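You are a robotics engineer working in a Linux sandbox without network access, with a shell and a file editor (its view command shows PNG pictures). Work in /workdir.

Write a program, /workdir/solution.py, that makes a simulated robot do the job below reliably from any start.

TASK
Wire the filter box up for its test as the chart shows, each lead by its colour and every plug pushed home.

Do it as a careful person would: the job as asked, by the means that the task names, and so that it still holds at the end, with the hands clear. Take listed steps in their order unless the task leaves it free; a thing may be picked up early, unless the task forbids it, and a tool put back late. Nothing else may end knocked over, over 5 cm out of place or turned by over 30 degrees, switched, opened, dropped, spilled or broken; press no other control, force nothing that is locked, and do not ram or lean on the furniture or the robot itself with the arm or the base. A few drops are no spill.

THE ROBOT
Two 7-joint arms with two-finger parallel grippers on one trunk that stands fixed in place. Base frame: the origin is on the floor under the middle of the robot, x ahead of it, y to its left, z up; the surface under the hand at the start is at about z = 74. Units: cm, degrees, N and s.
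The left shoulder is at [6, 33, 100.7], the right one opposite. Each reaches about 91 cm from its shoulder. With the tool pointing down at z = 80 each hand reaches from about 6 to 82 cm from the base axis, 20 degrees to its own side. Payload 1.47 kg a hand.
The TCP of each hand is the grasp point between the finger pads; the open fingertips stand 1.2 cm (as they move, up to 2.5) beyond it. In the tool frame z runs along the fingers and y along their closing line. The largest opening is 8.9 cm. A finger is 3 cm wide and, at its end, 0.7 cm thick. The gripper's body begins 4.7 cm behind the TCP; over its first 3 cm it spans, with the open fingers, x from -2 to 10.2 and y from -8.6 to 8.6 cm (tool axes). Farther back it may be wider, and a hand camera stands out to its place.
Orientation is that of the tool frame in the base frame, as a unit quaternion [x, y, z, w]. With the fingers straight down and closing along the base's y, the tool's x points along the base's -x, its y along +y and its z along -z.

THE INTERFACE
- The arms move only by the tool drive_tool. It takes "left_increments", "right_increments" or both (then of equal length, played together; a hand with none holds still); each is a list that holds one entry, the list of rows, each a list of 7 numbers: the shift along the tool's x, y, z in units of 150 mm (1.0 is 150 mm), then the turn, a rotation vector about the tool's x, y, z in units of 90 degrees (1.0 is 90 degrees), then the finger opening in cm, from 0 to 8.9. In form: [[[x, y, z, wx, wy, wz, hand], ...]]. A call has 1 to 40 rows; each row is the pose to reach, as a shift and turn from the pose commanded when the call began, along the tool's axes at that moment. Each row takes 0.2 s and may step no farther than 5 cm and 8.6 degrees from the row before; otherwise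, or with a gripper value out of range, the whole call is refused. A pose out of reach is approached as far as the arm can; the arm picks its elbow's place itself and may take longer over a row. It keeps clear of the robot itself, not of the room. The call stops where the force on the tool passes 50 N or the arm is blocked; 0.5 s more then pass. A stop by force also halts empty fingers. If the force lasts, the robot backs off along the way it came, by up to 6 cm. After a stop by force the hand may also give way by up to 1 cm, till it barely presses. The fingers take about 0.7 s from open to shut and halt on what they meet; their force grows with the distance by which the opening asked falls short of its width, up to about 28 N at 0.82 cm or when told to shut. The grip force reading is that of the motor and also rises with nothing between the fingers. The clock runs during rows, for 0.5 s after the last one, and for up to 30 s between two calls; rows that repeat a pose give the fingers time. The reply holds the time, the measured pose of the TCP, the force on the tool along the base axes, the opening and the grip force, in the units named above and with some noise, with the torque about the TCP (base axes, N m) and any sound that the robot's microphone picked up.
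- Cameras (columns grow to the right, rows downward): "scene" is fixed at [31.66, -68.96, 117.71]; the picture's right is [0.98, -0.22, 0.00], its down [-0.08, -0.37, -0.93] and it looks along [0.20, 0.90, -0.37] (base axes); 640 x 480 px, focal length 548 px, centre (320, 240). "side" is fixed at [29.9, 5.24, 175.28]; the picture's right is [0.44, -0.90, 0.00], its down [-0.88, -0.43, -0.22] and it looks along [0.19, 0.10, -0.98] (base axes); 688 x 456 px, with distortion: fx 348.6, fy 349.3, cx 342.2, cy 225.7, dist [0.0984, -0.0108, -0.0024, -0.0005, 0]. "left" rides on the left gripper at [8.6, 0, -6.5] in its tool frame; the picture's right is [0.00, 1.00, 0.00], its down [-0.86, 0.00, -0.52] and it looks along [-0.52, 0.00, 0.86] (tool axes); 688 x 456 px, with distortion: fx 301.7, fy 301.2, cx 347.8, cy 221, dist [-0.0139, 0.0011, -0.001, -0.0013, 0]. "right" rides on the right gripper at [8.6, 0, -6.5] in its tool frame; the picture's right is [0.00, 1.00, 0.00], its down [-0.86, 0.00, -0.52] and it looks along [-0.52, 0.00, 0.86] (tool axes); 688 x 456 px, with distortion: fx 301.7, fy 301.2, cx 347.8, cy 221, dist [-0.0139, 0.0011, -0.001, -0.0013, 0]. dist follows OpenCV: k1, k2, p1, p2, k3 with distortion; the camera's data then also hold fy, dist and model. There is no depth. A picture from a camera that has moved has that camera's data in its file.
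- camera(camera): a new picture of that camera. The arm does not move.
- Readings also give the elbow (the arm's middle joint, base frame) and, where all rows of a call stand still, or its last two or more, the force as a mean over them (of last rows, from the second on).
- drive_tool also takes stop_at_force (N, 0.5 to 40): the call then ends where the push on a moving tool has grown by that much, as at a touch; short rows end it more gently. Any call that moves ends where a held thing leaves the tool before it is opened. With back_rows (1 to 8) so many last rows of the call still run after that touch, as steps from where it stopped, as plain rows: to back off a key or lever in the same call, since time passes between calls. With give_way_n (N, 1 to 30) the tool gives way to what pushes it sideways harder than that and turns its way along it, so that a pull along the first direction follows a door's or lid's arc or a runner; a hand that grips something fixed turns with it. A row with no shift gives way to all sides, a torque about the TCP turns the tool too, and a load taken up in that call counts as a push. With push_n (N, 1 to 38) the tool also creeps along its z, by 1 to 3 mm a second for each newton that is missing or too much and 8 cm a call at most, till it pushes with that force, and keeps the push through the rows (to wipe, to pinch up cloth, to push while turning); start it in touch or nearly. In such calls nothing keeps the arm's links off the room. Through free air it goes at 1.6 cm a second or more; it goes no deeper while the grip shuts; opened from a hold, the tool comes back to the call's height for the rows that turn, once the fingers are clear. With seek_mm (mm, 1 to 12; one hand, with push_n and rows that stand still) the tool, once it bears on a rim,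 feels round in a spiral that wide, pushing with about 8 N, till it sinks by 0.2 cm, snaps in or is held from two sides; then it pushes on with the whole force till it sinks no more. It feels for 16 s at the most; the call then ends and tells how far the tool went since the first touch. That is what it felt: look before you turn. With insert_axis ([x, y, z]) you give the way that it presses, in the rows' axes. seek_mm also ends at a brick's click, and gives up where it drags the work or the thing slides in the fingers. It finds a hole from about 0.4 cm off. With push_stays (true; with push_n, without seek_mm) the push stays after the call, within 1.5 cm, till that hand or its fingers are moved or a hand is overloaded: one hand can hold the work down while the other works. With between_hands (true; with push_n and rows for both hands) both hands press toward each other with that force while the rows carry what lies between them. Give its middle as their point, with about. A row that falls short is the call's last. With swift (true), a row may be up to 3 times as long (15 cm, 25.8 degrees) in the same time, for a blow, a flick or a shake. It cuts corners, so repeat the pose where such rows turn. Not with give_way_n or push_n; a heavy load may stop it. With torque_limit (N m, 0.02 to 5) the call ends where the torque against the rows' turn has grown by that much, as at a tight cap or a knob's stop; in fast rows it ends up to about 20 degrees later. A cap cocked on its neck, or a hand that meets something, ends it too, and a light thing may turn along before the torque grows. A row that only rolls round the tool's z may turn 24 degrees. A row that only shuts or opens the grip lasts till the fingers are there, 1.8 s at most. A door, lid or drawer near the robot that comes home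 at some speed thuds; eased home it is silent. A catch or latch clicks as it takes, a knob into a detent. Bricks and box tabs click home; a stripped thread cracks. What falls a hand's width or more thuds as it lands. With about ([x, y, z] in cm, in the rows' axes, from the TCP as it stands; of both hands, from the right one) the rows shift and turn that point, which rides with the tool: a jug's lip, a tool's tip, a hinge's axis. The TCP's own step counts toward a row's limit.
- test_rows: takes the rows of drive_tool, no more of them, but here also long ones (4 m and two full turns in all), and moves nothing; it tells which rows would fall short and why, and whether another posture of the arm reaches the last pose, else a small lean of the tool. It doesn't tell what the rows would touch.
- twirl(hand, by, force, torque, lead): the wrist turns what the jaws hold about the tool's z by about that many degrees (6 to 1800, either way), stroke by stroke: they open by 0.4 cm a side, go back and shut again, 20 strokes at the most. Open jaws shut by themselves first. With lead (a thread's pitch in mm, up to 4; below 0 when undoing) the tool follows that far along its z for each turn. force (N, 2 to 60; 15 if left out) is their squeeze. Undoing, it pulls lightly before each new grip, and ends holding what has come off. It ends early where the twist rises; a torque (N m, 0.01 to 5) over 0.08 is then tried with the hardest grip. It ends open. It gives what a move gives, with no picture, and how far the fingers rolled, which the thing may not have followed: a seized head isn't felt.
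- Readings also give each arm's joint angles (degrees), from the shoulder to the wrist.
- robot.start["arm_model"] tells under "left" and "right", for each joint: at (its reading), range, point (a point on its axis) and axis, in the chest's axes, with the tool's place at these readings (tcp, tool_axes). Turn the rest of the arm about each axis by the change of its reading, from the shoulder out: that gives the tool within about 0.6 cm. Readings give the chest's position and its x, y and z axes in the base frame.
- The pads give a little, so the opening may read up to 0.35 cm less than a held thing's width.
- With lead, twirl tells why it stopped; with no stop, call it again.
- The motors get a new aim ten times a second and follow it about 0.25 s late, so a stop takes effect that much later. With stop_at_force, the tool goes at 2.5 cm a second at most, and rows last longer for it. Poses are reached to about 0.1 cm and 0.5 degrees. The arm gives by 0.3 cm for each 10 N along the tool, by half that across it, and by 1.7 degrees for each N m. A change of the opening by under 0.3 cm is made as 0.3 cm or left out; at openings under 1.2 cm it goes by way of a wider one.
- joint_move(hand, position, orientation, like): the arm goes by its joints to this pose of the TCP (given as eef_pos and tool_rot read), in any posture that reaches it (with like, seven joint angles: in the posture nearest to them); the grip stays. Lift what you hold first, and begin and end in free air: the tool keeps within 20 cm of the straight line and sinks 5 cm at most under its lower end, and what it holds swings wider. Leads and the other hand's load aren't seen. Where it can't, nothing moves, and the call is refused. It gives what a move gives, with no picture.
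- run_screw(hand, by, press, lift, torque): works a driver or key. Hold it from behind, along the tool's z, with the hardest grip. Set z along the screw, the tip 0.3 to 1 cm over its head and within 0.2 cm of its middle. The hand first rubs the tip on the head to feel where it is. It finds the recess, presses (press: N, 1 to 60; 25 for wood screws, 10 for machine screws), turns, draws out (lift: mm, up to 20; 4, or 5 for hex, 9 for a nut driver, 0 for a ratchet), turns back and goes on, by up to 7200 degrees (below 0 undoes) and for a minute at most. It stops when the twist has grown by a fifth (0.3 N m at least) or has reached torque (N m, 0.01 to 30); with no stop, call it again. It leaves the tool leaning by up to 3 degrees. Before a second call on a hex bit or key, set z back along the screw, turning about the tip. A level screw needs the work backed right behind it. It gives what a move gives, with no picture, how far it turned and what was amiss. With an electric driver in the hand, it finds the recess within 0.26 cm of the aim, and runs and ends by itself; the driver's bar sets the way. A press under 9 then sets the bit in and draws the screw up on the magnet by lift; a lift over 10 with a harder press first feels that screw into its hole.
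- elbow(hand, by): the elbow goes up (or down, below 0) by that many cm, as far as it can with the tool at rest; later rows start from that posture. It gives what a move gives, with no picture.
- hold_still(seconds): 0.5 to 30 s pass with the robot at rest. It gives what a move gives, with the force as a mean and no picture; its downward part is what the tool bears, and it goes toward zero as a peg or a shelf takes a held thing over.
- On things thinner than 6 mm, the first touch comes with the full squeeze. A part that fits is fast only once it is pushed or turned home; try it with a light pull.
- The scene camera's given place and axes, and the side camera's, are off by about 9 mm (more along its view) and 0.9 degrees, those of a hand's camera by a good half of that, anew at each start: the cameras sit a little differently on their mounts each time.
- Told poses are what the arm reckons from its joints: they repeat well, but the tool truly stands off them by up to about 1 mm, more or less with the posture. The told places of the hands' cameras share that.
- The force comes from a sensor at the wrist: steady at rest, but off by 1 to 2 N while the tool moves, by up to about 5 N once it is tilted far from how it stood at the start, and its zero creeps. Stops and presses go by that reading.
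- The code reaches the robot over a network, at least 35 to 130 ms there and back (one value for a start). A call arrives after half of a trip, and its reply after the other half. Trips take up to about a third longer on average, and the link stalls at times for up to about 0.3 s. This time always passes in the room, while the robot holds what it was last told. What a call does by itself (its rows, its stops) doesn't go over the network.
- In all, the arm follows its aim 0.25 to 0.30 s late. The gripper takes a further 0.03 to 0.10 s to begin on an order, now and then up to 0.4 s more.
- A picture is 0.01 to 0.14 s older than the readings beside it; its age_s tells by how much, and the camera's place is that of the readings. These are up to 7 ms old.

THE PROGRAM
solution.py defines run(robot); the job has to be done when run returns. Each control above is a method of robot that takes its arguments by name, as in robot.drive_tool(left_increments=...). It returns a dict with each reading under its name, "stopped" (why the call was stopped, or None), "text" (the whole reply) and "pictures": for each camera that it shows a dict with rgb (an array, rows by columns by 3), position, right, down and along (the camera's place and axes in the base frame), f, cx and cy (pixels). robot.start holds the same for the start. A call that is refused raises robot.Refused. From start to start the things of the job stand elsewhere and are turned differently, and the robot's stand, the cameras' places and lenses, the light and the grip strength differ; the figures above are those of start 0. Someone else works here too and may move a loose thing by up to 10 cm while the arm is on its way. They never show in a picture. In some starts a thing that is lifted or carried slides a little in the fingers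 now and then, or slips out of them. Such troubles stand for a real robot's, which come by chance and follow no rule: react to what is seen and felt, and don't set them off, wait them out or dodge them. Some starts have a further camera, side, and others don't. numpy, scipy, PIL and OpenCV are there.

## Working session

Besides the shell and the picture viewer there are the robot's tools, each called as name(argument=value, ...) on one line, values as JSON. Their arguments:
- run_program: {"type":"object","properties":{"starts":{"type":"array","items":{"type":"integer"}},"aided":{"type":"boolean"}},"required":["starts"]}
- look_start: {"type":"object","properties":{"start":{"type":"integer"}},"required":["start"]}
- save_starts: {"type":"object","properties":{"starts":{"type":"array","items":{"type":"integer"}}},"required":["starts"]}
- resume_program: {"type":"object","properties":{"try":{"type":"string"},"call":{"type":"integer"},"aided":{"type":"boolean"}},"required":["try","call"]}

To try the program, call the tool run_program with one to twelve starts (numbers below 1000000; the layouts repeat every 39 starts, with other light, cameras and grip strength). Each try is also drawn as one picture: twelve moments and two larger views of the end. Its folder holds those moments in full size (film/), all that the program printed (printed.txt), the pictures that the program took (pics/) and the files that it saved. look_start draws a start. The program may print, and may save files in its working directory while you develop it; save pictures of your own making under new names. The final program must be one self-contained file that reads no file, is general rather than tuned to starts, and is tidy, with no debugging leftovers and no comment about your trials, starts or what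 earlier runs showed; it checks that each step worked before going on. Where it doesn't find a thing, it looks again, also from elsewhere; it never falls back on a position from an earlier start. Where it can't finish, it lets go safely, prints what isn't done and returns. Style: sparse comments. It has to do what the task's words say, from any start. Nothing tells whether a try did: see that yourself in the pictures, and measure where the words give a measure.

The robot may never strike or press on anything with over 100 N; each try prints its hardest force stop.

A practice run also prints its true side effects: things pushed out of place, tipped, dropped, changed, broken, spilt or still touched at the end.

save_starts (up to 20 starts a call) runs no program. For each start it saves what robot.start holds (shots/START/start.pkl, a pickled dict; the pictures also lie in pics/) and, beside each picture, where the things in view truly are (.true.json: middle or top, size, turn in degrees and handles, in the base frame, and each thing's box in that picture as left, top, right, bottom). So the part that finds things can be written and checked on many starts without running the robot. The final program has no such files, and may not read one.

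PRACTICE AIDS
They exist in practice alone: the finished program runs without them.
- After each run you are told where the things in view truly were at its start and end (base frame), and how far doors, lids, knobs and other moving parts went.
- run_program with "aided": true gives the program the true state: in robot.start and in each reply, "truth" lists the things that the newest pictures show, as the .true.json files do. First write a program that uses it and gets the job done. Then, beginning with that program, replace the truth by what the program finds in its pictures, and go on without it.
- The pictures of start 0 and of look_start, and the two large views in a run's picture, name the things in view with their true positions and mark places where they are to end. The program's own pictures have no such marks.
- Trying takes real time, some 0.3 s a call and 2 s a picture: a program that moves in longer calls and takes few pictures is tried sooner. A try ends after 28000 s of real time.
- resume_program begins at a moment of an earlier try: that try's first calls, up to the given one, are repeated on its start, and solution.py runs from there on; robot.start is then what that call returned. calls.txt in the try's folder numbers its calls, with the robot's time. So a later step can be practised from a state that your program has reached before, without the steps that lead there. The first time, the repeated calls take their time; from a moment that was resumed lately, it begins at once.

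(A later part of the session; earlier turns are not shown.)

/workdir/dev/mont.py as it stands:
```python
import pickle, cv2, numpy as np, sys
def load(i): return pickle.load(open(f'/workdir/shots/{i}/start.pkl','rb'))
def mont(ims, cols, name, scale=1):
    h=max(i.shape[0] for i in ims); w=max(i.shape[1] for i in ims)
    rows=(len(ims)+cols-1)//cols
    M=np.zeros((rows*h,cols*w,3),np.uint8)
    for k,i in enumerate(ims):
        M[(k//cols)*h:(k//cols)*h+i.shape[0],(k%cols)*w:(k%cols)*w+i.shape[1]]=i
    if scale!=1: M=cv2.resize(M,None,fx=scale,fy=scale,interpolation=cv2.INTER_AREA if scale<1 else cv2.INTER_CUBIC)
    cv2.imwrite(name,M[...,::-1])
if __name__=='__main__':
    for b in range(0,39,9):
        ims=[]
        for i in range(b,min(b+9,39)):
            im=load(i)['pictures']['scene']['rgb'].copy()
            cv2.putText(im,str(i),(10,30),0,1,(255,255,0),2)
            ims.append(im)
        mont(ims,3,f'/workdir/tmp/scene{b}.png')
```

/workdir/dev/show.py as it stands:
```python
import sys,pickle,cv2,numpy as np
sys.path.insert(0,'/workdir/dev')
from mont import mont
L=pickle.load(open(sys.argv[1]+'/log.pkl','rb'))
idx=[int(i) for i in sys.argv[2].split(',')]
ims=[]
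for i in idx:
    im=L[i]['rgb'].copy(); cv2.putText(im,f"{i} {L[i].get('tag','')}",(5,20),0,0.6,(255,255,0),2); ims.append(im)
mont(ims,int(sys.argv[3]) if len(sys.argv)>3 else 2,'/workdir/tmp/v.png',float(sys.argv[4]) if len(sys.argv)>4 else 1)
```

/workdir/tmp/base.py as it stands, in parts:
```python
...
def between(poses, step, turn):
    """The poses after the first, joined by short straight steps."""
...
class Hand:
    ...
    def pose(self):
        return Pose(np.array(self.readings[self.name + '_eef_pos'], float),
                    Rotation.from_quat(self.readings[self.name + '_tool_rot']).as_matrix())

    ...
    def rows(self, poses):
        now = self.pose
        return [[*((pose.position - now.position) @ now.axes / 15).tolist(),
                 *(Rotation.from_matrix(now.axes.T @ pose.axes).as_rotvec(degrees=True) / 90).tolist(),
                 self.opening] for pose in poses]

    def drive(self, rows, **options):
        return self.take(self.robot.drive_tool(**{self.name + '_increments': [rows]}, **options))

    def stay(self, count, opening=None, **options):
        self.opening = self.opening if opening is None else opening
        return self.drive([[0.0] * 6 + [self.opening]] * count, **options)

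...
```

```bash
cd /workdir && cat src/b_view.py src/d_plug.py src/dz_lead.py
```

```text
# ---------------------------------------------------------------- pictures

class View:
    """A hand camera's picture; mount corrects its told place (shift and turn in the camera's axes)."""

    def __init__(self, picture, mount, white=None, fingers=()):
        self.rgb = np.asarray(picture['rgb'], np.float32)
        u, _, v = np.linalg.svd(np.array([picture[k] for k in ('right', 'down', 'along')], float).T)
        self.told = u @ v, np.array(picture['position'], float)
        self.focal = np.array([picture['f'], picture.get('fy', picture['f'])], float)
        self.centre = np.array([picture['cx'], picture['cy']], float)
        self.dist = np.array(picture.get('dist', np.zeros(5)), float)
        self.white = white
        self.masks = {}
        self.remount(mount)
        self.blind = self.covered(fingers)

    def remount(self, mount):
        axes, place = self.told
        self.axes = axes @ Rotation.from_rotvec(mount[3:], degrees=True).as_matrix()
        self.place = place + axes @ mount[:3]

    def distort(self, x, y):
        k1, k2, p1, p2, k3 = self.dist
        r2 = np.minimum(x * x + y * y, 4.0)
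        s = 1 + r2 * (k1 + r2 * (k2 + r2 * k3))
        return np.stack([x * s + 2 * p1 * x * y + p2 * (r2 + 2 * x * x),
                         y * s + 2 * p2 * x * y + p1 * (r2 + 2 * y * y)], -1)

    def project(self, points):
        local = (np.asarray(points, float) - self.place) @ self.axes
        depth = np.maximum(local[..., 2], 0.5)
        x, y = np.clip(local[..., 0] / depth, -9, 9), np.clip(local[..., 1] / depth, -9, 9)
        return self.distort(x, y) * self.focal + self.centre

    def ray(self, pixel):
        seen = (np.asarray(pixel, float) - self.centre) / self.focal
        ideal = seen - (self.distort(seen[..., 0], seen[..., 1]) - seen)
        return np.concatenate([ideal, np.ones_like(ideal[..., :1])], -1) @ self.axes.T

    def hit(self, pixel, z):
        ray = self.ray(pixel)
        return self.place + ray * (z - self.place[2]) / np.minimum(ray[..., 2:], -1e-3)

    def scale(self, points):
        return self.focal[0] / np.linalg.norm(points - self.place, axis=-1)

    def shows(self, points, margin=6):
        pixel = self.project(points)
        return np.all((pixel > margin) & (pixel < np.array(self.rgb.shape[1::-1]) - margin), -1)

    def sees(self, points, margin=6):
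        """Whether all the points are in the picture and clear of the fingers."""
        return self.shows(points, margin).all() and not self.sample(self.blind.astype(np.uint8), points[None]).any()

    def sample(self, image, points, outside=0):
        pixel = self.project(points).astype(np.float32)
        return cv2.remap(image, pixel[..., 0], pixel[..., 1], cv2.INTER_LINEAR, borderValue=(outside,) * 4)

    def outline(self, points):
        return cv2.convexHull(self.project(points).astype(np.float32))[:, 0]

    def covered(self, solids):
        mask = np.zeros(self.rgb.shape[:2], np.uint8)
        for points in solids:
            cv2.fillConvexPoly(mask, np.round(self.outline(points)).astype(np.int32), 1)
        return mask > 0

    def mask(self, colour):
        """How far each pixel has that colour, 0 to 1, passing one half at the true edge."""
        if not self.masks:
            image = cv2.GaussianBlur(self.rgb / self.white.astype(np.float32), (0, 0), 0.6)
            hue, saturation, value = cv2.split(cv2.cvtColor(image, cv2.COLOR_RGB2HSV))
            for name, own in HUES.items():
                chroma = saturation * value * (np.abs(wrap(hue - own)) < 20)
                strong = chroma * (saturation > 0.33) * (np.abs(wrap(hue - own)) < 12) * (chroma > 0.07)
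                peak = cv2.dilate(strong.astype(np.float32), np.ones((5, 5), np.uint8))
                share = np.where(peak > 0, chroma / np.maximum(peak, 1e-3), 0)
                self.masks[name] = np.clip(2 * share - 0.5, 0, 1).astype(np.float32)
            self.shade = value
        return self.masks[colour]

    def others(self, colour):
        if (colour, 'not') not in self.masks:
            rest = np.max([self.mask(name) for name in HUES if name != colour], 0)
            self.masks[colour, 'not'] = cv2.dilate(rest, np.ones((3, 3), np.uint8))
        return self.masks[colour, 'not']

    def leads(self, plugs, blue_box):
        """One layer for each colour, without those plugs; not a number where the picture cannot tell."""
        grown = (BODY + [1.5, 0, 0]) * [1.12, 1.25, 1.25] - [1.5, 0, 0]
        layers = [self.mask(colour) * ~self.covered([plug.part(grown) for plug in plugs if plug.colour == colour])
                  for colour in HUES]
        layers = cv2.dilate(np.dstack(layers).astype(np.float32), np.ones((3, 3), np.uint8))
        layers[self.blind] = np.nan
        layers[self.covered([blue_box.corners(0.4)]), list(HUES).index('blue')] = np.nan
        return layers


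def grid(centre, across, down, width, height, step):
    """Points on a rectangle in space, as rows by columns by 3."""
    columns, rows = (np.arange(-round(n / 2 / step), round(n / 2 / step) + 1) * step for n in (width, height))
    return centre + columns[None, :, None] * across + rows[:, None, None] * down


def block(centre, axes, xs, ys, zs):
    return centre + np.array(list(itertools.product(xs, ys, zs))) @ axes.T


def peak_offset(before, at, after):
    return 0.5 * (before - after) / min(before - 2 * at + after, -1e-9)


# ---------------------------------------------------------------- plugs

def rod(*sections):
    """Points of a round part along a plug's axis, from (distance ahead of the body's front, radius) pairs."""
    turn = np.radians(np.arange(0, 360, 30))
    return np.array([[x, r * np.cos(a), r * np.sin(a)] for x, r in sections for a in turn])


BODY = np.array([[x, y * r, z * r] for x, r in ((0, PLUG_HALF), (-2.6, PLUG_HALF), (-3.0, 0.5))
                 for y in (-1, 1) for z in (-1, 1)])
BOOT = rod((-3.0, 0.42), (-3.8, 0.28))
STUB = rod((-3.8, 0.2), (-4.8, 0.2))
PIN = rod((0.0, 0.2), (1.4, 0.2))
CORD = rod((-4.4, 0.3), (-7.0, 0.9))


class Plug:
    """A plug; face is the middle of its body's front, and the pin points along the first of its axes."""

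    def __init__(self, colour, face, axes, match=0.0):
        self.colour, self.face, self.axes, self.match = colour, np.array(face, float), axes, match
        self.yaw = np.degrees(np.arctan2(axes[1, 0], axes[0, 0]))
        self.pitch = np.degrees(np.arcsin(axes[2, 0]))
        self.middle = self.at(-1.5)

    def at(self, ahead):
        return self.face + ahead * self.axes[:, 0]

    def part(self, points):
        return self.face + points @ self.axes.T

    def moved(self, change):
        """Shifted along its own axes, then turned about its middle by yaw and pitch."""
        axes = self.axes @ frame(change[3], change[4])
        return Plug(self.colour, self.middle + self.axes @ change[:3] + 1.5 * axes[:, 0], axes)


def inside(outline, pixels, edge=2.0):
    """How far each pixel is inside a convex outline, 0 to 1 across an edge that many pixels wide."""
    edges = np.roll(outline, -1, 0) - outline
    normals = edges[:, ::-1] * [1, -1] / np.maximum(np.linalg.norm(edges, axis=1, keepdims=True), 1e-6)
    return np.clip(0.5 - (pixels @ normals.T - np.sum(normals * outline, 1)).max(1) / edge, 0, 1)


def silhouette(view, plug, pixels, edge=2.0):
    body, boot, stub = (inside(view.outline(plug.part(part)), pixels, edge) for part in (BODY, BOOT, STUB))
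    if (view.place - plug.at(-3.0)) @ plug.axes[:, 0] < 0:
        return np.maximum(np.minimum(body, 1 - boot), stub)
    return np.maximum(body, np.minimum(stub, 1 - boot))


def evidence(view, plug, margin, spacing):
    """Pixels round a plug, how far they have its colour, and their weight: none where another lead may hide it."""
    outline = view.outline(plug.part(np.r_[BODY, BOOT]))
    scale = view.scale(plug.middle)
    low = np.maximum(outline.min(0) - margin * scale, 0).astype(int)
    high = np.minimum(outline.max(0) + margin * scale, view.rgb.shape[1::-1]).astype(int)
    stride = int(spacing * scale) + 1
    rows, columns = (a.ravel() for a in np.mgrid[low[1]:high[1]:stride, low[0]:high[0]:stride])
    weight = np.clip(1 - 2 * view.others(plug.colour)[rows, columns], 0, 1)
    return np.c_[columns, rows].astype(float), view.mask(plug.colour)[rows, columns], weight


class Sighting:
    """A plug's colour in one picture, near a first guess; softness widens the edges for a coarse fit."""

    def __init__(self, view, guess, softness, spacing, held):
        self.view, self.edge = view, max(2.0, softness * view.scale(guess.middle))
        self.pixels, self.seen, weight = evidence(view, guess, 0.5 + softness, spacing)
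        self.weight = np.maximum(weight, held) * (inside(view.outline(guess.part(CORD)), self.pixels) < 0.5)
        self.amount = self.seen.sum()

    def errors(self, plug):
        return 4 * self.weight * (silhouette(self.view, plug, self.pixels, self.edge) - self.seen) / self.amount ** 0.25

    def match(self, plug):
        model = silhouette(self.view, plug, self.pixels)
        near = inside(self.view.outline(plug.part((BODY + [1.5, 0, 0]) * [1.25, 1.5, 1.5] - [1.5, 0, 0])), self.pixels)
        return float(self.weight @ np.minimum(model, self.seen)
                     / max(self.weight @ np.maximum(model, self.seen * near), 0.6 * model.sum(), 1))


def fit_plug(views, plug, spread, held=False):
    """Fit a plug's outline to its colour. spread: how far it may be off along x, y, z, in yaw and in pitch."""
    spread = np.array(spread, float)
    probes = np.diag([0.004, 0.004, 0.004, 0.12, 0.12])[spread > 0]
    change = np.zeros(5)
    for softness, spacing in ((0.5, 0.12), (0.15, 0.06), (0.0, 0.035)):
        sightings = [Sighting(view, plug.moved(change), softness, spacing, held) for view in views]
        sightings = [sighting for sighting in sightings if sighting.amount > 12]
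        if not sightings:
            return Plug(plug.colour, plug.face, plug.axes)

        def errors(trial):
            moved = plug.moved(trial)
            return np.concatenate([s.errors(moved) for s in sightings] + [trial[spread > 0] / spread[spread > 0]])

        for _ in range(6):
            base = errors(change)
            slopes = np.array([errors(change + probe) - base for probe in probes]).T
            steps = np.linalg.lstsq(slopes, -base, rcond=None)[0]
            change = min((change + stretch * steps @ probes for stretch in (0.5, 1.2, 3)),
                         key=lambda trial: np.sum(errors(trial) ** 2))
            if np.abs(steps).max() < 1 + 8 * softness:
                break
    plug = plug.moved(change)
    plug.match = np.mean([sighting.match(plug) for sighting in sightings])
    return plug


def boot_darkness(view, plug):
    line = plug.at(-3.2)[None, None] + np.array([0, -0.15, -0.3])[None, :, None] * plug.axes[:, 0] + 0.1 * UP
    ahead = plug.at(0.4) + np.array([-0.5, 0.5])[None, :, None] * plug.axes[:, 1] + 0.3 * UP
    return 1 - float(np.median(view.sample(view.shade, line)) / max(view.sample(view.shade, ahead).max(), 1e-3))


def cord_shows(view, plug):
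    behind = grid(plug.at(-5.2) - 0.2 * UP, plug.axes[:, 1], plug.axes[:, 0], 1.6, 1.6, 0.1)
    return float(view.sample(view.mask(plug.colour), behind).max(1).mean())


def find_plugs(view, colour, centre, depth, width, hidden, least):
    """Plugs of a colour that lie on the bench in an area; hidden marks pixels to leave out."""
    points = grid(centre, heading(90), heading(0), width + 4, depth + 4, 0.1)
    own, other = (cv2.GaussianBlur(view.sample(mask * ~hidden, points), (0, 0), 5.5)
                  for mask in (view.mask(colour), view.others(colour)))
    dense = cv2.GaussianBlur((own + 0.7 * other) * np.minimum(own / 0.35, 1), (0, 0), 3)
    tops = (dense == cv2.dilate(dense, np.ones((15, 15), np.uint8))) & (dense > 0.55)
    peaks = np.argwhere(tops[20:-20, 20:-20]) + 20
    plugs = []
    for row, column in sorted(peaks, key=lambda peak: -dense[tuple(peak)])[:6]:
        middle = points[row, column]
        if not view.shows(middle, 14) or any(np.linalg.norm(middle - plug.middle) < 1.6 for plug in plugs):
            continue
        guesses = [Plug(colour, middle + 1.45 * heading(yaw), frame(yaw)) for yaw in range(0, 360, 15)]
        pixels, seen, weight = evidence(view, guesses[0].moved([1, 0, 0, 0, 0]), 2.5, 0.12)
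        first = min(guesses, key=lambda plug: weight @ (silhouette(view, plug, pixels) - seen) ** 2)
        fits = [fit_plug([view], first.moved([0, 0, 0, turn, 0]), (2, 2, 0, 60, 0)) for turn in (0, 180)]
        best = max(fits, key=lambda plug: plug.match + 0.3 * boot_darkness(view, plug) + 0.2 * cord_shows(view, plug)
                   + 0.05 * plug.axes[0, 0])
        whole = view.shows(best.part(BODY), 2).all()
        if best.match > least and whole and all(np.linalg.norm(best.middle - plug.middle) > 1.2 for plug in plugs):
            plugs.append(best)
    return plugs


# ---------------------------------------------------------------- crossed leads

def trace_lead(views, first, second, bench):
    """The course of a lead that lies flat, from one plug to the other, and how well it shows at each point."""
    centre = np.r_[(first.at(-9)[:2] + second.at(-9)[:2]) / 2, bench + 0.3]
    points = grid(centre, heading(90), heading(0), 40, 40, 0.2)
    own, other, nearest = np.zeros(points.shape[:2]), np.zeros(points.shape[:2]), np.zeros(points.shape[:2])
    for view in views:
        scale = view.scale(points) * (view.sample(view.blind.astype(np.uint8), points, 1) == 0)
        own = np.where(scale > nearest, view.sample(view.mask(first.colour), points), own)
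        other = np.where(scale > nearest, view.sample(view.others(first.colour), points), other)
        nearest = np.maximum(nearest, scale)
    toll = np.where(nearest > 0, 1 + 60 * (1 - cv2.GaussianBlur(own, (0, 0), 0.7)) ** 2 * (1 - 0.75 * other), 8).ravel()
    cell = np.arange(own.size).reshape(own.shape)
    a, b = (np.concatenate([part.ravel() for part in parts]) for parts in (
        (cell[:-1], cell[:, :-1], cell[:-1, :-1], cell[:-1, 1:]), (cell[1:], cell[:, 1:], cell[1:, 1:], cell[1:, :-1])))
    points = points.reshape(-1, 3)[:, :2]
    graph = csr_matrix((np.linalg.norm(points[a] - points[b], axis=1) * (toll[a] + toll[b]), (a, b)), (own.size,) * 2)
    start, end = (np.linalg.norm(points - plug.at(-4.2)[:2], axis=1).argmin() for plug in (first, second))
    way, path = dijkstra(graph, directed=False, indices=end, return_predecessors=True)[1], [start]
    while path[-1] != end:
        path.append(way[path[-1]])
    ends = [np.array([plug.at(-back)[:2] for back in np.arange(0, 4.2, 0.2)]) for plug in (first, second)]
    course = np.r_[ends[0], points[path], ends[1][::-1]]
    shows = np.r_[np.full(len(ends[0]), 0.5), own.ravel()[path], np.full(len(ends[1]), 0.5)]
    return gaussian_filter1d(course, 2, axis=0, mode='nearest'), shows


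def crossings(a, b):
    """Index pairs of the segments where two courses cross."""
    def straddles(line, points):
        along, off = np.diff(line, axis=0)[:, None], points[None] - line[:-1, None]
        return np.diff(along[..., 0] * off[..., 1] > along[..., 1] * off[..., 0], axis=1)

    return np.argwhere(straddles(a, b) & straddles(b, a).T)


def crossed_ends(views, loose, bench):
    """For each two leads that cross: the plugs nearest to a crossing, the upper first, and whether the leads are linked."""
    leads = [(plugs, *trace_lead(views, *plugs, bench)) for plugs in loose.values() if len(plugs) == 2]
    found = []
    for pair in itertools.combinations(leads, 2):
        marks = []
        for places in crossings(pair[0][1], pair[1][1]):
            sides = [(shows[max(k - 4, 0):k + 6].min(), min(k, len(shows) - k), plugs[int(2 * k > len(shows))])
                     for k, (plugs, _, shows) in zip(places, pair)]
            lower, upper = sorted(sides, key=lambda side: side[0])
            marks.append((upper[1] + lower[1], upper[2], lower[2]))
            note('cross', pair[0][1][places[0]].round(1), upper[2].colour, '%.2f %d' % upper[:2], lower[2].colour, '%.2f %d' % lower[:2])  #D
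        if marks:
            _, upper, lower = min(marks, key=lambda mark: mark[0])
            found.append((upper, lower, any(mark[1].colour != upper.colour for mark in marks)))
    return found
```

```bash
cd /workdir && cat src/c_box.py dev/hook.py dev/build.sh dev/n.sh; ls; ls tries 2>/dev/null | tail -20
```

```text
# ---------------------------------------------------------------- boxes and chart

class Box:
    """An instrument; front is the middle of its panel at socket height, yaw the way a plug goes in."""

    def __init__(self, name, front, yaw):
        self.name, self.kind, self.front, self.yaw = name, KINDS[name], np.array(front, float), yaw

    def socket(self, label):
        return self.front + self.kind.sockets[label] * heading(self.yaw + 90)

    def corners(self, margin=0.0):
        half = self.kind.width / 2 + margin
        return block(self.front, frame(self.yaw), (-margin, BOX_DEPTH + margin), (-half, half),
                     (-SOCKET_HEIGHT, self.kind.height - SOCKET_HEIGHT + margin))

    def distance(self, points):
        half = np.array([BOX_DEPTH, self.kind.width, self.kind.height]) / 2
        local = (points - self.front) @ frame(self.yaw) - [half[0], 0, half[2] - SOCKET_HEIGHT]
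        return np.linalg.norm(np.maximum(np.abs(local) - half, 0), axis=-1)


def find_rings(view, kind, centre, yaw, width, height, step=0.05, radius=1.05, least=0.6):
    """Socket rings in a window of a panel's plane, as (score, pixel), best first."""
    r = np.linalg.norm(grid(np.zeros(3), heading(0), UP, 2 * radius, 2 * radius, step), axis=-1)
    blur = max(0.06, 1.2 / view.scale(centre))
    panel, ring, hole = kind.shades
    template = (hole + (ring - hole) * np.clip((r - 0.25) / blur / 2 + 0.5, 0, 1)
                + (panel - ring) * np.clip((r - RING_RADIUS) / blur / 2 + 0.5, 0, 1))
    points = grid(centre, heading(yaw + 90), UP, width + 2 * radius, height + 2 * radius, step)
    image = view.sample(view.rgb[..., 0].copy(), points)
    score = cv2.matchTemplate(image, template.astype(np.float32), cv2.TM_CCOEFF_NORMED)
    peaks = (score == cv2.dilate(score, np.ones((9, 9), np.uint8))) & (score > least)
    found, half = [], len(template) // 2
    for j, i in np.argwhere(peaks[1:-1, 1:-1]) + 1:
        point = points[j + half, i + half] + step * (peak_offset(*score[j, i - 1:i + 2]) * heading(yaw + 90)
                                                     + peak_offset(*score[j - 1:j + 2, i]) * UP)
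        if view.shows(point, 12) and image[j:j + 2 * half, i:i + 2 * half].std() > 2:
            found.append((float(score[j, i]), view.project(point)))
    return sorted(found, key=lambda ring: -ring[0])


def rings_in_area(view, kind, centre, depth, width):
    """Rings anywhere in a patch of the level of the sockets, as (score, point), best first."""
    found = []
    for ahead in np.arange(-depth / 2, depth / 2 + 1, 3.0):
        middle = centre + ahead * heading(0)
        for score, pixel in find_rings(view, kind, middle, 0, width, 5.0, step=0.1):
            point = view.hit(pixel, centre[2])
            if abs(point[0] - middle[0]) < 2.2:
                found.append((score, point))
    kept = []
    for score, point in sorted(found, key=lambda ring: -ring[0]):
        if all(np.linalg.norm(point - other) > 1.0 for _, other in kept):
            kept.append((score, point))
    return kept[:30]


def find_box(view, name, centre, depth, width, others, labels=None):
    """The box whose row of free sockets, all unless labels are given, shows best in the area, or None."""
    kind = KINDS[name]
    rings = [(score, point) for score, point in rings_in_area(view, kind, centre, depth, width)
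             if all(box.distance(point + 2 * heading(0)) > 1.5 for box in others)]
    offsets = [kind.sockets[label] for label in labels or kind.sockets]
    if len(offsets) == 1:
        return next((Box(name, point - offsets[0] * heading(90), 0.0) for score, point in rings if score > 0.75), None)
    best, best_score = None, 0.72
    span = offsets[0] - offsets[-1]
    for (_, left), (_, right) in itertools.permutations(rings, 2):
        yaw = np.degrees(np.arctan2(right[0] - left[0], left[1] - right[1]))
        if abs(np.linalg.norm(left - right) / span - 1) > 0.1 or abs(yaw) > 30:
            continue
        places = [right + (left - right) * (offset - offsets[-1]) / span for offset in offsets]
        score = np.mean([max((s for s, p in rings if np.linalg.norm(p - place) < 0.6), default=0)
                         for place in places])
        if score > best_score:
            best, best_score = Box(name, right - (left - right) * offsets[-1] / span, yaw), score
    return best


def ring_pixels(view, box, labels, window):
    pixels = {}
    for label in labels:
        found = find_rings(view, box.kind, box.socket(label), box.yaw, window, window, least=0.75)
        if found:
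            pixels[label] = found[0][1]
    return pixels


def edge_strength(view, box, front, yaw, reach=0.3):
    """Sharpness of the panel's lower and upper edge, summed, for each height off their expected place."""
    strengths = []
    for height in (-SOCKET_HEIGHT, box.kind.height - SOCKET_HEIGHT):
        points = grid(front + height * UP, 4 * heading(yaw + 90), UP, (box.kind.width - 1) / 4, 2 * reach, 0.04)
        image = view.sample(view.rgb, points)
        slope = (image[2:] - image[:-2]) * view.shows(points).all(0)[None, :, None]
        strengths.append(np.abs(slope.mean(1)).sum(-1))
    return strengths


def panel_yaw(view, box, point, offset, span):
    """Yaw of the panel through a socket at that offset, from its lower and upper edge."""
    yaws = box.yaw + np.arange(-span, span + 0.1, 0.75)
    scores = np.array([sum(s.max() for s in edge_strength(view, box, point - offset * heading(yaw + 90), yaw))
                       for yaw in yaws])
    weights = np.maximum(scores - 0.85 * scores.max(), 0) * (np.abs(yaws - yaws[scores.argmax()]) < 4)
    return float(yaws @ weights / weights.sum()) if weights.any() else box.yaw


def measure_box(view, box, labels, window=3.0):
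    """Update a box from those of its free sockets that show near their last place; returns their labels."""
    points = {label: view.hit(pixel, box.front[2]) for label, pixel in ring_pixels(view, box, labels, window).items()}
    if not points:
        return []
    offsets = np.array([box.kind.sockets[label] for label in points])
    seen = np.array(list(points.values()))
    if len(seen) > 1:
        side = (offsets - offsets.mean()) @ seen / np.sum((offsets - offsets.mean()) ** 2)
        if abs(np.linalg.norm(side) - 1) > 0.05:
            return []
        box.yaw = np.degrees(np.arctan2(-side[0], side[1]))
    else:
        box.yaw = panel_yaw(view, box, seen[0], offsets[0], 21)
    box.front = seen.mean(0) - offsets.mean() * heading(box.yaw + 90)
    return list(points)


def calibrate(sightings, boxes, mounts):
    """Fit camera mounts, box poses and the height of the sockets to (hand, view, box, label, pixel) sightings."""
    hands, names = list(mounts), list(boxes)
    start = np.r_[np.ravel([mounts[hand] for hand in hands]),
                  np.ravel([[*boxes[name].front[:2], boxes[name].yaw] for name in names]), boxes[names[0]].front[2]]

    def errors(x):
        for k, hand in enumerate(hands):
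            mounts[hand] = x[6 * k:6 * k + 6].copy()
        for k, name in enumerate(names):
            pose = x[6 * len(hands) + 3 * k:][:3]
            boxes[name].front, boxes[name].yaw = np.array([pose[0], pose[1], x[-1]]), pose[2]
        for hand, view in {(s[0], s[1]) for s in sightings}:
            view.remount(mounts[hand])
        misses = [view.project(boxes[name].socket(label)) - pixel for _, view, name, label, pixel in sightings]
        return np.r_[np.ravel(misses), 0.4 * x[:6 * len(hands)], 0.01 * (x - start)]

    best = least_squares(errors, start, loss='soft_l1', f_scale=0.4, max_nfev=40).x
    return np.linalg.norm(errors(best)[:2 * len(sightings)].reshape(-1, 2), axis=1)


def read_chart(view, boxes):
    """Which two sockets each colour joins. The chart draws the sockets in a row, spaced as they stand."""
    sockets = sorted((box.socket(label)[1], (name, label)) for name, box in boxes.items() for label in box.kind.sockets)
    masks = {colour: np.pad(view.mask(colour) > 0.5, ((0, 0), (1, 1))).astype(int) for colour in HUES}
    count, votes = 2 * len(HUES), Counter()
    for row in range(len(view.rgb)):
        lines = sorted(((a + b - 1) / 2, colour) for colour, mask in masks.items()
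                       for a, b in np.flatnonzero(np.diff(mask[row])).reshape(-1, 2) if 1 < b - a < 12)
        for first in range(len(lines) - count + 1):
            columns, colours = zip(*lines[first:first + count])
            if set(Counter(colours).values()) != {2}:
                continue
            rays = view.ray([(column, row) for column in columns])
            drawn = rays[:, 1] / rays[:, 0]
            order = np.argsort(drawn)
            fits = []
            for used in itertools.combinations(sockets, count):
                stand = [y for y, _ in used]
                miss = np.polyval(np.polyfit(drawn[order], stand, 1), drawn[order]) - stand
                fits.append((np.sqrt(np.mean(miss ** 2)), [name for _, name in used]))
            fits.sort()
            if fits[0][0] < min(1.3, 0.8 * fits[1][0]) and np.all(rays[:, 2] / rays[:, 0] > -0.8):
                votes[tuple(zip(fits[0][1], np.array(colours)[order].tolist()))] += 1
    ranked = votes.most_common(2) + [(None, 0)] * 2
    return dict(ranked[0][0]) if ranked[0][1] >= max(4, 3 * ranked[1][1]) else None




# ---- development hooks
import pickle as _pk, time as _tm, traceback as _tb
_L = {'pics': [], 'truth': None, 'clock': 0}
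np.set_printoptions(precision=2, suppress=True, linewidth=200, legacy='1.25')
_TN={'supply':'power unit','filter':'filter box','scope':'oscilloscope','generator':'signal generator'}
_out = []
def note(*a):
    _out.append(' '.join(str(x) for x in ('[%d|%d]' % (_L['clock'], len(_L['pics']) - 1), *a)))
    with open('notes.txt', 'a') as f: f.write(_out[-1] + '\n')
def note_socket(key, seated, match, gap, aside): note('sock', key, seated, 'm%.2f gap %.2f aside %.2f' % (match, gap, aside))
def note_grip(S, g):
    note('grip c%.1f turn %d open %.1f behind %.1f screened %d firm %d' % (g.cost, g.yaw - S.plug.yaw, g.opening, g.behind, g.screened, g.firm))
    if g.cost > 0.3:
        im = np.full(S.maps['own'].shape + (3,), 255, np.uint8)
        for n, c in (('leads', (200, 200, 120)), ('cord', (120, 220, 120)), ('raised', (0, 0, 255)), ('plugs', (90, 90, 90)), ('own', (0, 140, 0))):
            im[S.maps[n] < 0.01] = c
        im = cv2.resize(im, (456, 456), interpolation=0); k = 456 / len(S.maps['own'])
        tip = g.pose.position + FINGER_REACH * g.pose.axes[:, 2]
        for c in S.cells(S.fingertips(tip[None], g.yaw, g.opening)[0]): cv2.circle(im, tuple(int(k * (v + 0.5)) for v in c), 1, (255, 0, 0), -1)
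        cv2.imwrite('map%d.png' % (len(_L['pics']) - 1), im)
def trace(hand, reply):
    _L['clock'] = reply['clock']
    x = [l[:170] for l in reply['text'].split('\n') if not l.startswith(('left_', 'right_', 'left j', 'right j', 'chest', 'clock')) and l.strip() and not l.startswith(('heard: snap', 'stopped in row', 'stops so far')) or 'stopped' in l and 'as much as was asked' not in l]
    if hand.name == 'left' and reply['left_elbow'][1] > hand.arm.elbow_room + 1: x.append('ELBOW %.1f > %.1f' % (reply['left_elbow'][1], hand.arm.elbow_room))
    if x: note('  >', hand.name[0], ' / '.join(x))
def _tplugs(col):
    out = []
    for t in _L['truth'] or []:
        if t['name'] == col + ' plug' and 'yaw' in t:
            ax = frame(t['yaw'] + 90); p = Plug(col, np.array(t['centre']) + (1.4 if col == 'red' else 1.2) * ax[:, 0], ax); p.tilt = t.get('tilt'); out.append(p)
    return out
def _cmp(p):
    T = _tplugs(p.colour)
    if not T: return ''
    t = min(T, key=lambda t: np.linalg.norm(t.middle - p.middle))
    return 'err %s %d tilt %s' % (((p.face - t.face) @ t.axes).round(2), wrap(p.yaw - t.yaw), t.tilt)
def note_plug(tag, p):
    note(tag, None) if p is None else note(tag, p.face.round(2), 'y%d p%.1f m%.2f' % (p.yaw, p.pitch, p.match), _cmp(p))
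def note_loose(job):
    note('loose', ' '.join('%s(%.0f,%.0f,%d)' % (c[0], *p.face[:2], p.yaw) for c in HUES for p in job.loose[c]))
def note_boxes(job, only=None):
    for n, b in job.boxes.items():
        if only not in (None, n): continue
        e = ''
        for t in _L['truth'] or []:
            if t['name'] == _TN[n]:
                yaw = t['yaw'] + 90; f = np.array(t['centre']) - (6.0 if t['size'][1] < 12.5 else 5.55) * heading(yaw)
                e = 'err %s %.1f' % ((b.front - f)[:2].round(2), b.yaw - yaw)
        note('box', n, b.front.round(2), round(b.yaw, 1), e)
_look = Hand.look
def _look2(self):
    r = self.robot.camera(camera=self.name); p = dict(r['pictures'][self.name])
    _L['truth'] = r.get('truth')
    for t in _L['truth'] or []:
        if 'lead' in t['name'] and 'centre' in t:
            o = _L.setdefault('was', {}).get(t['name'])
            if o and np.linalg.norm(np.subtract(o['centre'], t['centre'])) > 2.0 and t['name'].split()[0] != _L.get('colour'):
                note('TRUTH lead', t['name'], np.subtract(t['centre'], o['centre']).round(1))
            _L['was'][t['name']] = t
        if 'plug' not in t['name'] and 'lead' not in t['name'] and 'centre' in t:
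            o = _L.setdefault('was', {}).get(t['name'])
            if o and (np.linalg.norm(np.subtract(o['centre'], t['centre'])) > 0.35 or abs(o.get('yaw', 0) - t.get('yaw', 0)) > 1.5):
                note('TRUTH moved', t['name'], np.subtract(t['centre'], o['centre']).round(1), o.get('yaw'), t.get('yaw'))
            _L['was'][t['name']] = t
    v = View(p, self.mount, self.white, self.fingers())
    p.pop('rgb'); p.update(cam=self.name, truth=_L['truth'], pose=tuple(self.pose), mount=self.mount, white=self.white, w=self.width)
    _L['pics'].append(p)
    return v
Hand.look = _look2
_connect = Job.connect
def _connect2(self, plug, key):
    _L['colour'] = plug.colour
    return _connect(self, plug, key)
Job.connect = _connect2
_run = run
def run(robot):
    t0 = _tm.time()
    try: _run(robot)
    except Exception: note(_tb.format_exc()); print(_tb.format_exc()[-600:])
    _pk.dump(_L['pics'], open('log.pkl', 'wb')); print('END', {w: sum(w in l for l in _out) for w in ('==', 'drag ', 'part ', 'caught', 'left the tool', 'TRUTH moved', 'pop', 'press gap', 'no hole', 'put back', 'regrip', 'leant', 'blocked', 'swing', 'lost box', 'BOX MOVED', 'GONE', 'seek') if any(w in l for l in _out)})
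cd /workdir
if [ "$1" = final ]; then python dev/final.py; else cat src/*.py dev/hook.py $1 > solution.py; fi
python -m py_compile solution.py && echo built
# usage: n.sh RUN t0 t1
awk -F'[][|]' -v a=$2 -v b=$3 '$2>=a && $2<=b' /workdir/runs/$1/notes.txt | grep -v -E "${4:-sock |rank|hands|  > l the left tool went|  > r the right tool went|down |held |carry True|hole |mouth }" | cut -c1-${5:-170}
__pycache__
dev
pics
runs
shots
solution.py
src
start0
tmp
```

```bash
cd /workdir && ls runs | tail -8; grep -n -B12 -A14 "stopped in row.*force\|passed 50\|50 N" runs/023_start395/notes.txt | cut -c1-260 | head -70
```

```text
021_start402
022_start402
023_start11
023_start395
023_start397
023_start402
023_start417
023_start9
101-[230|37] sock ('filter', 'OUT') True m0.84 gap -0.07 aside 0.07
102-[230|37] sock ('supply', '9V') True m0.88 gap 0.03 aside 0.03
103-[230|37] loose g(48,-9,-16) g(48,-18,-4) b(50,-33,-44)
104-[230|37] rank [(('filter', 'IN'), 0.79, 1.15), (('generator', 'SYNC'), 0.0, 1.23), (('generator', 'OUT'), 0.84, 1.8)]
105-[230|37] hands [(0.9, 'left'), (0.4, 'right')]
106-[230|37] == ('filter', 'IN') green [48.2 -9.1 74.7] -16 right ('filter', 'IN')
107-[230|37] travel left [47. 33. 96.] as is 1.6 best 1.4 [  14.92  -14.88  -13.93  134.35   -5.5    55.31 -165.75]
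108-[236|38] loose g(48,-9,-15) g(48,-18,-4) b(50,-33,-44)
109-[236|38] hover [48.15 -9.21 74.74] y-15 p0.0 m0.92 err [ 0.04 -0.2   0.04] 0 tilt 90
110-[242|40] solid [48.22 -9.18 74.57] y-14 p-2.5 m0.88 err [ 0.1  -0.15 -0.13] 0 tilt 90
111-[242|40] grip c2.4 turn -25 open 4.5 behind 3.8 screened 0 firm 0
112-[247|40] down [-0.03  0.   -0.07] [0.1 0.2 0. ]
113:[249|40]   > r stopped in row 2 (right hand): the force on the tool passed its limit at 50 N (the readings are from after the stop); the commanded pose is now the measured one
114-[253|40] drag [6.1 5.1 0. ] 0.2 [ 0.1 -0.2  0.1]
115-[255|41] regrip 3.9 1.1 [54.59 -4.38 74.74] y-16 p0.0 m0.86 err [-0.02 -0.18  0.04] -1 tilt 90
116-[258|42] shut w1.40 [-1.94 -0.03  3.03] [54.59 -4.7  74.7 ] y-24 p-1.6 m0.81 err [ 0.04 -0.08  0.  ] 0 tilt 90
117-[264|42] carry True [ 0.4 -0.2 -0.1] 1.4
118-[264|43] held [ 0.   -0.01  0.  ] [57.09 -0.82 78.22] y0 p0.1 m0.78 err [-0.01 -0.02  0.02] 0 tilt 92
119-[264|43] hole -0.10 -0.07 score 0.95
120-[269|43] mouth True 0.32 [-1.08  0.   -0.1 ] [-2.8 -0.6 -2.2]
121-[272|43] push 1.46 [ 0.06  0.01 -0.05] [-3.4 -1.1  0.8] heard: snap
122-[281|44] sock ('scope', 'TRIG') True m0.89 gap 0.03 aside 0.07
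123-[281|44] sock ('filter', 'IN') True m0.88 gap -0.09 aside 0.04
124-[281|44] sock ('supply', '9V') True m0.89 gap -0.07 aside 0.10
125-[281|44] loose g(48,-19,-44) b(50,-33,-51)
126-[281|44] rank [(('generator', 'SYNC'), 0.0, 0.5), (('generator', 'OUT'), 0.95, 1.07)]
127-[281|44] hands [(inf, 'left'), (0.2, 'right')]
```

```bash
cd /workdir && ls runs/023_start395 runs/023_start395/pics | head -80; grep -n "" runs/023_start395/calls.txt | awk -F'[ :]+' '1' | grep -n -E "24[5-9]\.|25[0-3]\." | cut -c1-330 | head; cat tmp/show.py; cat tmp/base.py | tail -40
```

```text
runs/023_start395:
calls.txt
film
film.png
log.pkl
map40.png
notes.txt
pics
printed.txt
solution.py

runs/023_start395/pics:
000_left.json
000_left.png
000_right.json
000_right.png
000_scene.json
000_scene.png
000_side.json
000_side.png
002_right.json
002_right.png
006_left.json
006_left.png
008_left.json
008_left.png
011_left.json
011_left.png
016_left.json
016_left.png
022_left.json
022_left.png
024_left.json
024_left.png
026_right.json
026_right.png
028_right.json
028_right.png
033_right.json
033_right.png
035_right.json
035_right.png
040_right.json
040_right.png
042_right.json
042_right.png
047_right.json
047_right.png
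050_right.json
050_right.png
052_right.json
052_right.png
055_left.json
055_left.png
057_left.json
057_left.png
062_right.json
062_right.png
067_right.json
067_right.png
070_right.json
070_right.png
080_right.json
080_right.png
085_right.json
085_right.png
090_right.json
090_right.png
093_right.json
093_right.png
103_right.json
103_right.png
107_right.json
107_right.png
111_right.json
111_right.png
114_right.json
114_right.png
124_right.json
124_right.png
149:149:149 247.9 s drive_tool
150:150:150 249.1 s drive_tool
151:151:151 253.1 s drive_tool
152:152:152 253.9 s drive_tool
import cv2,numpy as np,glob,sys
d='/workdir/runs/%s/'%sys.argv[1]; n=int(sys.argv[2])
r=[cv2.imread(f)[100:456,150:550] for f in sorted(glob.glob(d+'pics/*_right.png'))[-n:]]
s=[cv2.resize(cv2.imread(f)[130:420,200:520],(400,356)) for f in sorted(glob.glob(d+'pics/*_scene.png'))[-n:]]
cv2.imwrite('/workdir/tmp/v.png',np.vstack([np.hstack(r),np.hstack(s)]))
            if not count or self.drive(self.rows(steps[:count]), **options) or not self.near(steps[count - 1], 0.6):
                return False
            steps = steps[count:]
        return True

    def near(self, pose, within):
        now = self.pose
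        return (np.linalg.norm(now.position - pose.position) < within
                and Rotation.from_matrix(now.axes.T @ pose.axes).magnitude() < within / 10)

    def cost(self, poses):
        return self.arm.best_posture(self.joints, [raised(poses[0], self.high), *poses])[0]

    def travel(self, pose, then=(), opening=None, direct=False):
        """Go to a pose, over the top unless direct, in a posture that also suits the poses to follow."""
        lift, over = raised(self.pose, self.high), raised(pose, self.high)
        route = [pose] if direct else [lift, over, pose]
        as_it_is = self.arm.path_cost(self.joints[None], [self.pose, *route, *then])[0]
        if as_it_is > 0.8:
            cost, posture = self.arm.best_posture(self.joints, [over, pose, *then])
            note('travel', self.name, pose.position.round(), 'as is %.1f best %.1f' % (as_it_is, cost), posture)  #D
            if cost < as_it_is - 0.3:
                if not self.near(lift, 0.5):
                    self.move(lift, opening=opening)
                if self.pose.position[2] < self.high - 6:
                    return False
                try:
                    self.take(self.robot.joint_move(
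                        hand=self.name, position=over.position.tolist(), like=posture.tolist(),
                        orientation=Rotation.from_matrix(over.axes).as_quat().tolist()))
                    route = [over, pose]
                except self.robot.Refused:
                    note('joint_move refused')  #D
                    if as_it_is > 4:
                        return False
            elif as_it_is > 6:
                return False
        return self.move(*route, opening=opening)
```

View /workdir/runs/023_start395/map40.png

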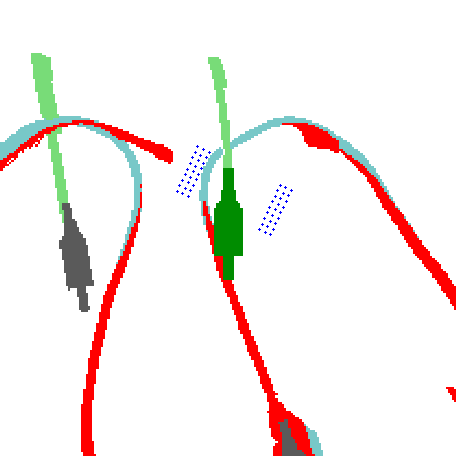

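```bash
cd /workdir && ls tmp; cat tmp/exp3.py 2>/dev/null | tail -40; sed -n 145,152p runs/023_start395/calls.txt; head -c 300 tmp/base.py
```

```text
all.txt
ba0.npy
base.py
cal_009_start13.pkl
cal_009_start27.pkl
cal_009_start4.pkl
exp.py
exp2.py
exp3.py
m.png
m1.png
m2.png
sa.png
sb.png
scene0.png
scene18.png
scene27.png
scene36.png
scene9.png
show.py
src_v1
src_v2
src_v3
v.png

def note(*a): print(*a)
def trace(h, r): pass
def run(robot):
    R = dict(robot.start)
    R.update(robot.hold_still(seconds=0.5))
    import pickle
    class H(Hand):
        def __init__(s):
            s.robot, s.name, s.readings, s.side = robot, 'right', R, -1
            s.opening, s.heard = 2.8, ''
        def go(s, *poses, step=0.5, **o):
            return s.drive(s.rows(between([s.pose, *poses], step, 7.0)), **o)
    h = H()
    def shot(tag):
        robot.camera(camera='right'); robot.camera(camera='scene')
        print(tag, h.pose.position, h.force, h.width)
    h.go(shifted(h.pose, -6.5 * h.pose.axes[:, 2]), step=2)
    low = h.pose
    st = h.go(raised(low, 96), stop_at_force=4)
    shot('up %s' % st)
    print('at', h.pose.position)
    h.opening = 8.9
    h.go(shifted(h.pose, -2 * UP), step=1)
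    shot('open')
    top = h.pose
    for roll in (50, -50):
        h.go(Pose(top.position, tool_axes(0, 5, roll)), step=2)
        shot('roll')
    h.go(top, step=2)
    st = h.go(raised(low, 96), stop_at_force=4)
    shot('up %s' % st)
145 240.5 s drive_tool
146 240.6 s camera
147 242.6 s drive_tool
148 244.6 s drive_tool
149 247.9 s drive_tool
150 249.1 s drive_tool
151 253.1 s drive_tool
152 253.9 s drive_tool
"""Wire the filter box for its test, as the chart on the bench shows. Units: cm, degrees, N."""
import itertools
from collections import Counter, namedtuple

import cv2
import numpy as np
from scipy.ndimage import gaussian_filter1d
from scipy.optimize import least_squares
from scipy.sparse import cs
```

```bash
cd /workdir && cat > tmp/exph.py <<'EOF'

def note(*a): print(*a)
def trace(h, r): pass
class H(Hand):
    def __init__(s, robot, R, name='right', opening=2.8):
        s.robot, s.name, s.readings, s.side = robot, name, R, (-1 if name == 'right' else 1)
        s.opening, s.heard = opening, ''
    def go(s, *poses, step=0.5, **o):
        return s.drive(s.rows(between([s.pose, *poses], step, 7.0)), **o)
    def shot(s, tag, pic=True):
        if pic: s.robot.camera(camera=s.name); s.robot.camera(camera='scene')
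        print(tag, s.pose.position.round(2), s.force, s.readings[s.name + '_ft_torque'], s.width, s.readings[s.name + '_grasp_force'], s.readings.get('stopped'))
EOF
cat > tmp/exp4.py <<'EOF'
def run(robot):
    R = dict(robot.start)
    R.update(robot.hold_still(seconds=0.5))
    h = H(robot, R, 'right', 4.5)
    h.shot('start')
    for o in (4.0, 3.5, 3.0, 2.5, 2.0, 1.6, 1.2, 0.0):
        h.stay(2, opening=o); h.shot('o%.1f' % o, o in (3.0, 2.0, 0.0))
EOF
cat src/a_head.py src/b_view.py src/c_box.py src/d_plug.py src/dz_lead.py src/e_arm.py > tmp/base.py; cat tmp/base.py tmp/exph.py tmp/exp4.py > solution.py
```

```text
(no output)
```

resume_program(try="023_start395", call=149)

```text
start 395: the program ran to its end; ended at 263 s after 17 calls; force stops 0; side effects: rig green lead a is still touched; rig yellow lead is still touched; rig green lead is still touched; picture: runs/024_start395/film.png
truly, at the start (base frame, cm): red lead middle [40.4, 12.9, 74.3]; red plug middle [51.2, 19.5, 74.7], turned -75.0 degrees; red plug middle [53.0, 12.6, 74.7], turned -75.0 degrees; yellow lead middle [41.9, -11.1, 74.4]; yellow plug middle [50.5, -2.0, 74.7], turned -64.0 degrees; yellow plug middle [54.9, -8.0, 74.7], turned -62.0 degrees; green lead middle [34.4, -13.0, 74.3]; green plug middle [46.9, -10.7, 74.7], turned -95.0 degrees; green plug middle [46.6, -17.7, 74.7], turned -94.0 degrees; blue lead middle [37.0, -26.1, 74.3]; blue plug middle [49.7, -24.1, 74.7], turned -97.0 degrees; blue plug middle [48.9, -31.2, 74.7], turned -97.0 degrees; power unit middle [67.6, 17.1, 78.2], turned -90.0 degrees; filter box middle [68.0, 4.0, 77.7], turned -90.0 degrees; oscilloscope middle [67.5, -14.0, 80.7], turned -90.0 degrees; signal generator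 middle [67.5, -32.5, 78.7], turned -90.0 degrees
truly, at the end (base frame, cm): red lead middle [48.5, 12.5, 76.2]; red plug middle [60.2, 17.1, 78.2], turned -90.0 degrees; red plug middle [60.6, 8.8, 78.3], turned -90.0 degrees; yellow lead middle [49.0, -3.6, 76.2]; yellow plug middle [60.9, 4.0, 78.2], turned -90.0 degrees; yellow plug middle [60.9, -8.4, 78.2], turned -90.0 degrees; green lead middle [35.1, -10.7, 74.4]; green plug middle [47.2, -9.2, 74.9], turned -125.0 degrees; green plug middle [46.6, -17.7, 74.7], turned -95.0 degrees; blue lead middle [45.4, -19.3, 75.3]; blue plug middle [60.8, -19.6, 78.2], turned -90.0 degrees; blue plug middle [49.3, -31.7, 74.7], turned -133.0 degrees; oscilloscope middle [67.6, -14.0, 80.7], turned -90.0 degrees; filter box middle [68.1, 4.0, 77.7], turned -90.0 degrees; power unit middle [67.7, 17.1, 78.2], turned -90.0 degrees; signal generator middle [67.5, -32.5, 78.7], turned -90.0 degrees
start [44.29 -7.48 77.2 ] [0.1 0.1 0.1] [-0.01, 0.03, 0.01] 4.49 0.0 None
o4.0 [44.29 -7.48 77.2 ] [0.1 0.1 0.1] [0.0, 0.04, 0.01] 4.0 0.1 None
o3.5 [44.29 -7.48 77.2 ] [0.  0.1 0.1] [-0.01, 0.03, 0.01] 3.47 0.0 None
o3.0 [44.29 -7.48 77.2 ] [0.  0.1 0.1] [-0.01, 0.02, 0.0] 2.99 0.0 None
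o2.5 [44.29 -7.48 77.2 ] [-0.1  0.1  0.1] [-0.01, 0.02, 0.01] 2.53 0.0 None
o2.0 [44.3  -7.47 77.21] [0.4 0.3 0.4] [0.0, 0.02, 0.02] 2.0 0.2 None
o1.6 [44.31 -7.47 77.23] [0.5 0.2 0.5] [0.0, 0.02, 0.02] 1.63 0.4 None
o1.2 [44.3  -7.46 77.26] [ 0.4 -0.1  0.5] [0.0, 0.06, 0.01] 1.45 5.9 None
o0.0 [44.4  -7.38 77.52] [-0.2  0.2  4.5] [-0.02, -0.03, 0.01] 0.37 6.9 None
```

```bash
cd /workdir && python tmp/show.py 024_start395 4
```

```text
(no output)
```

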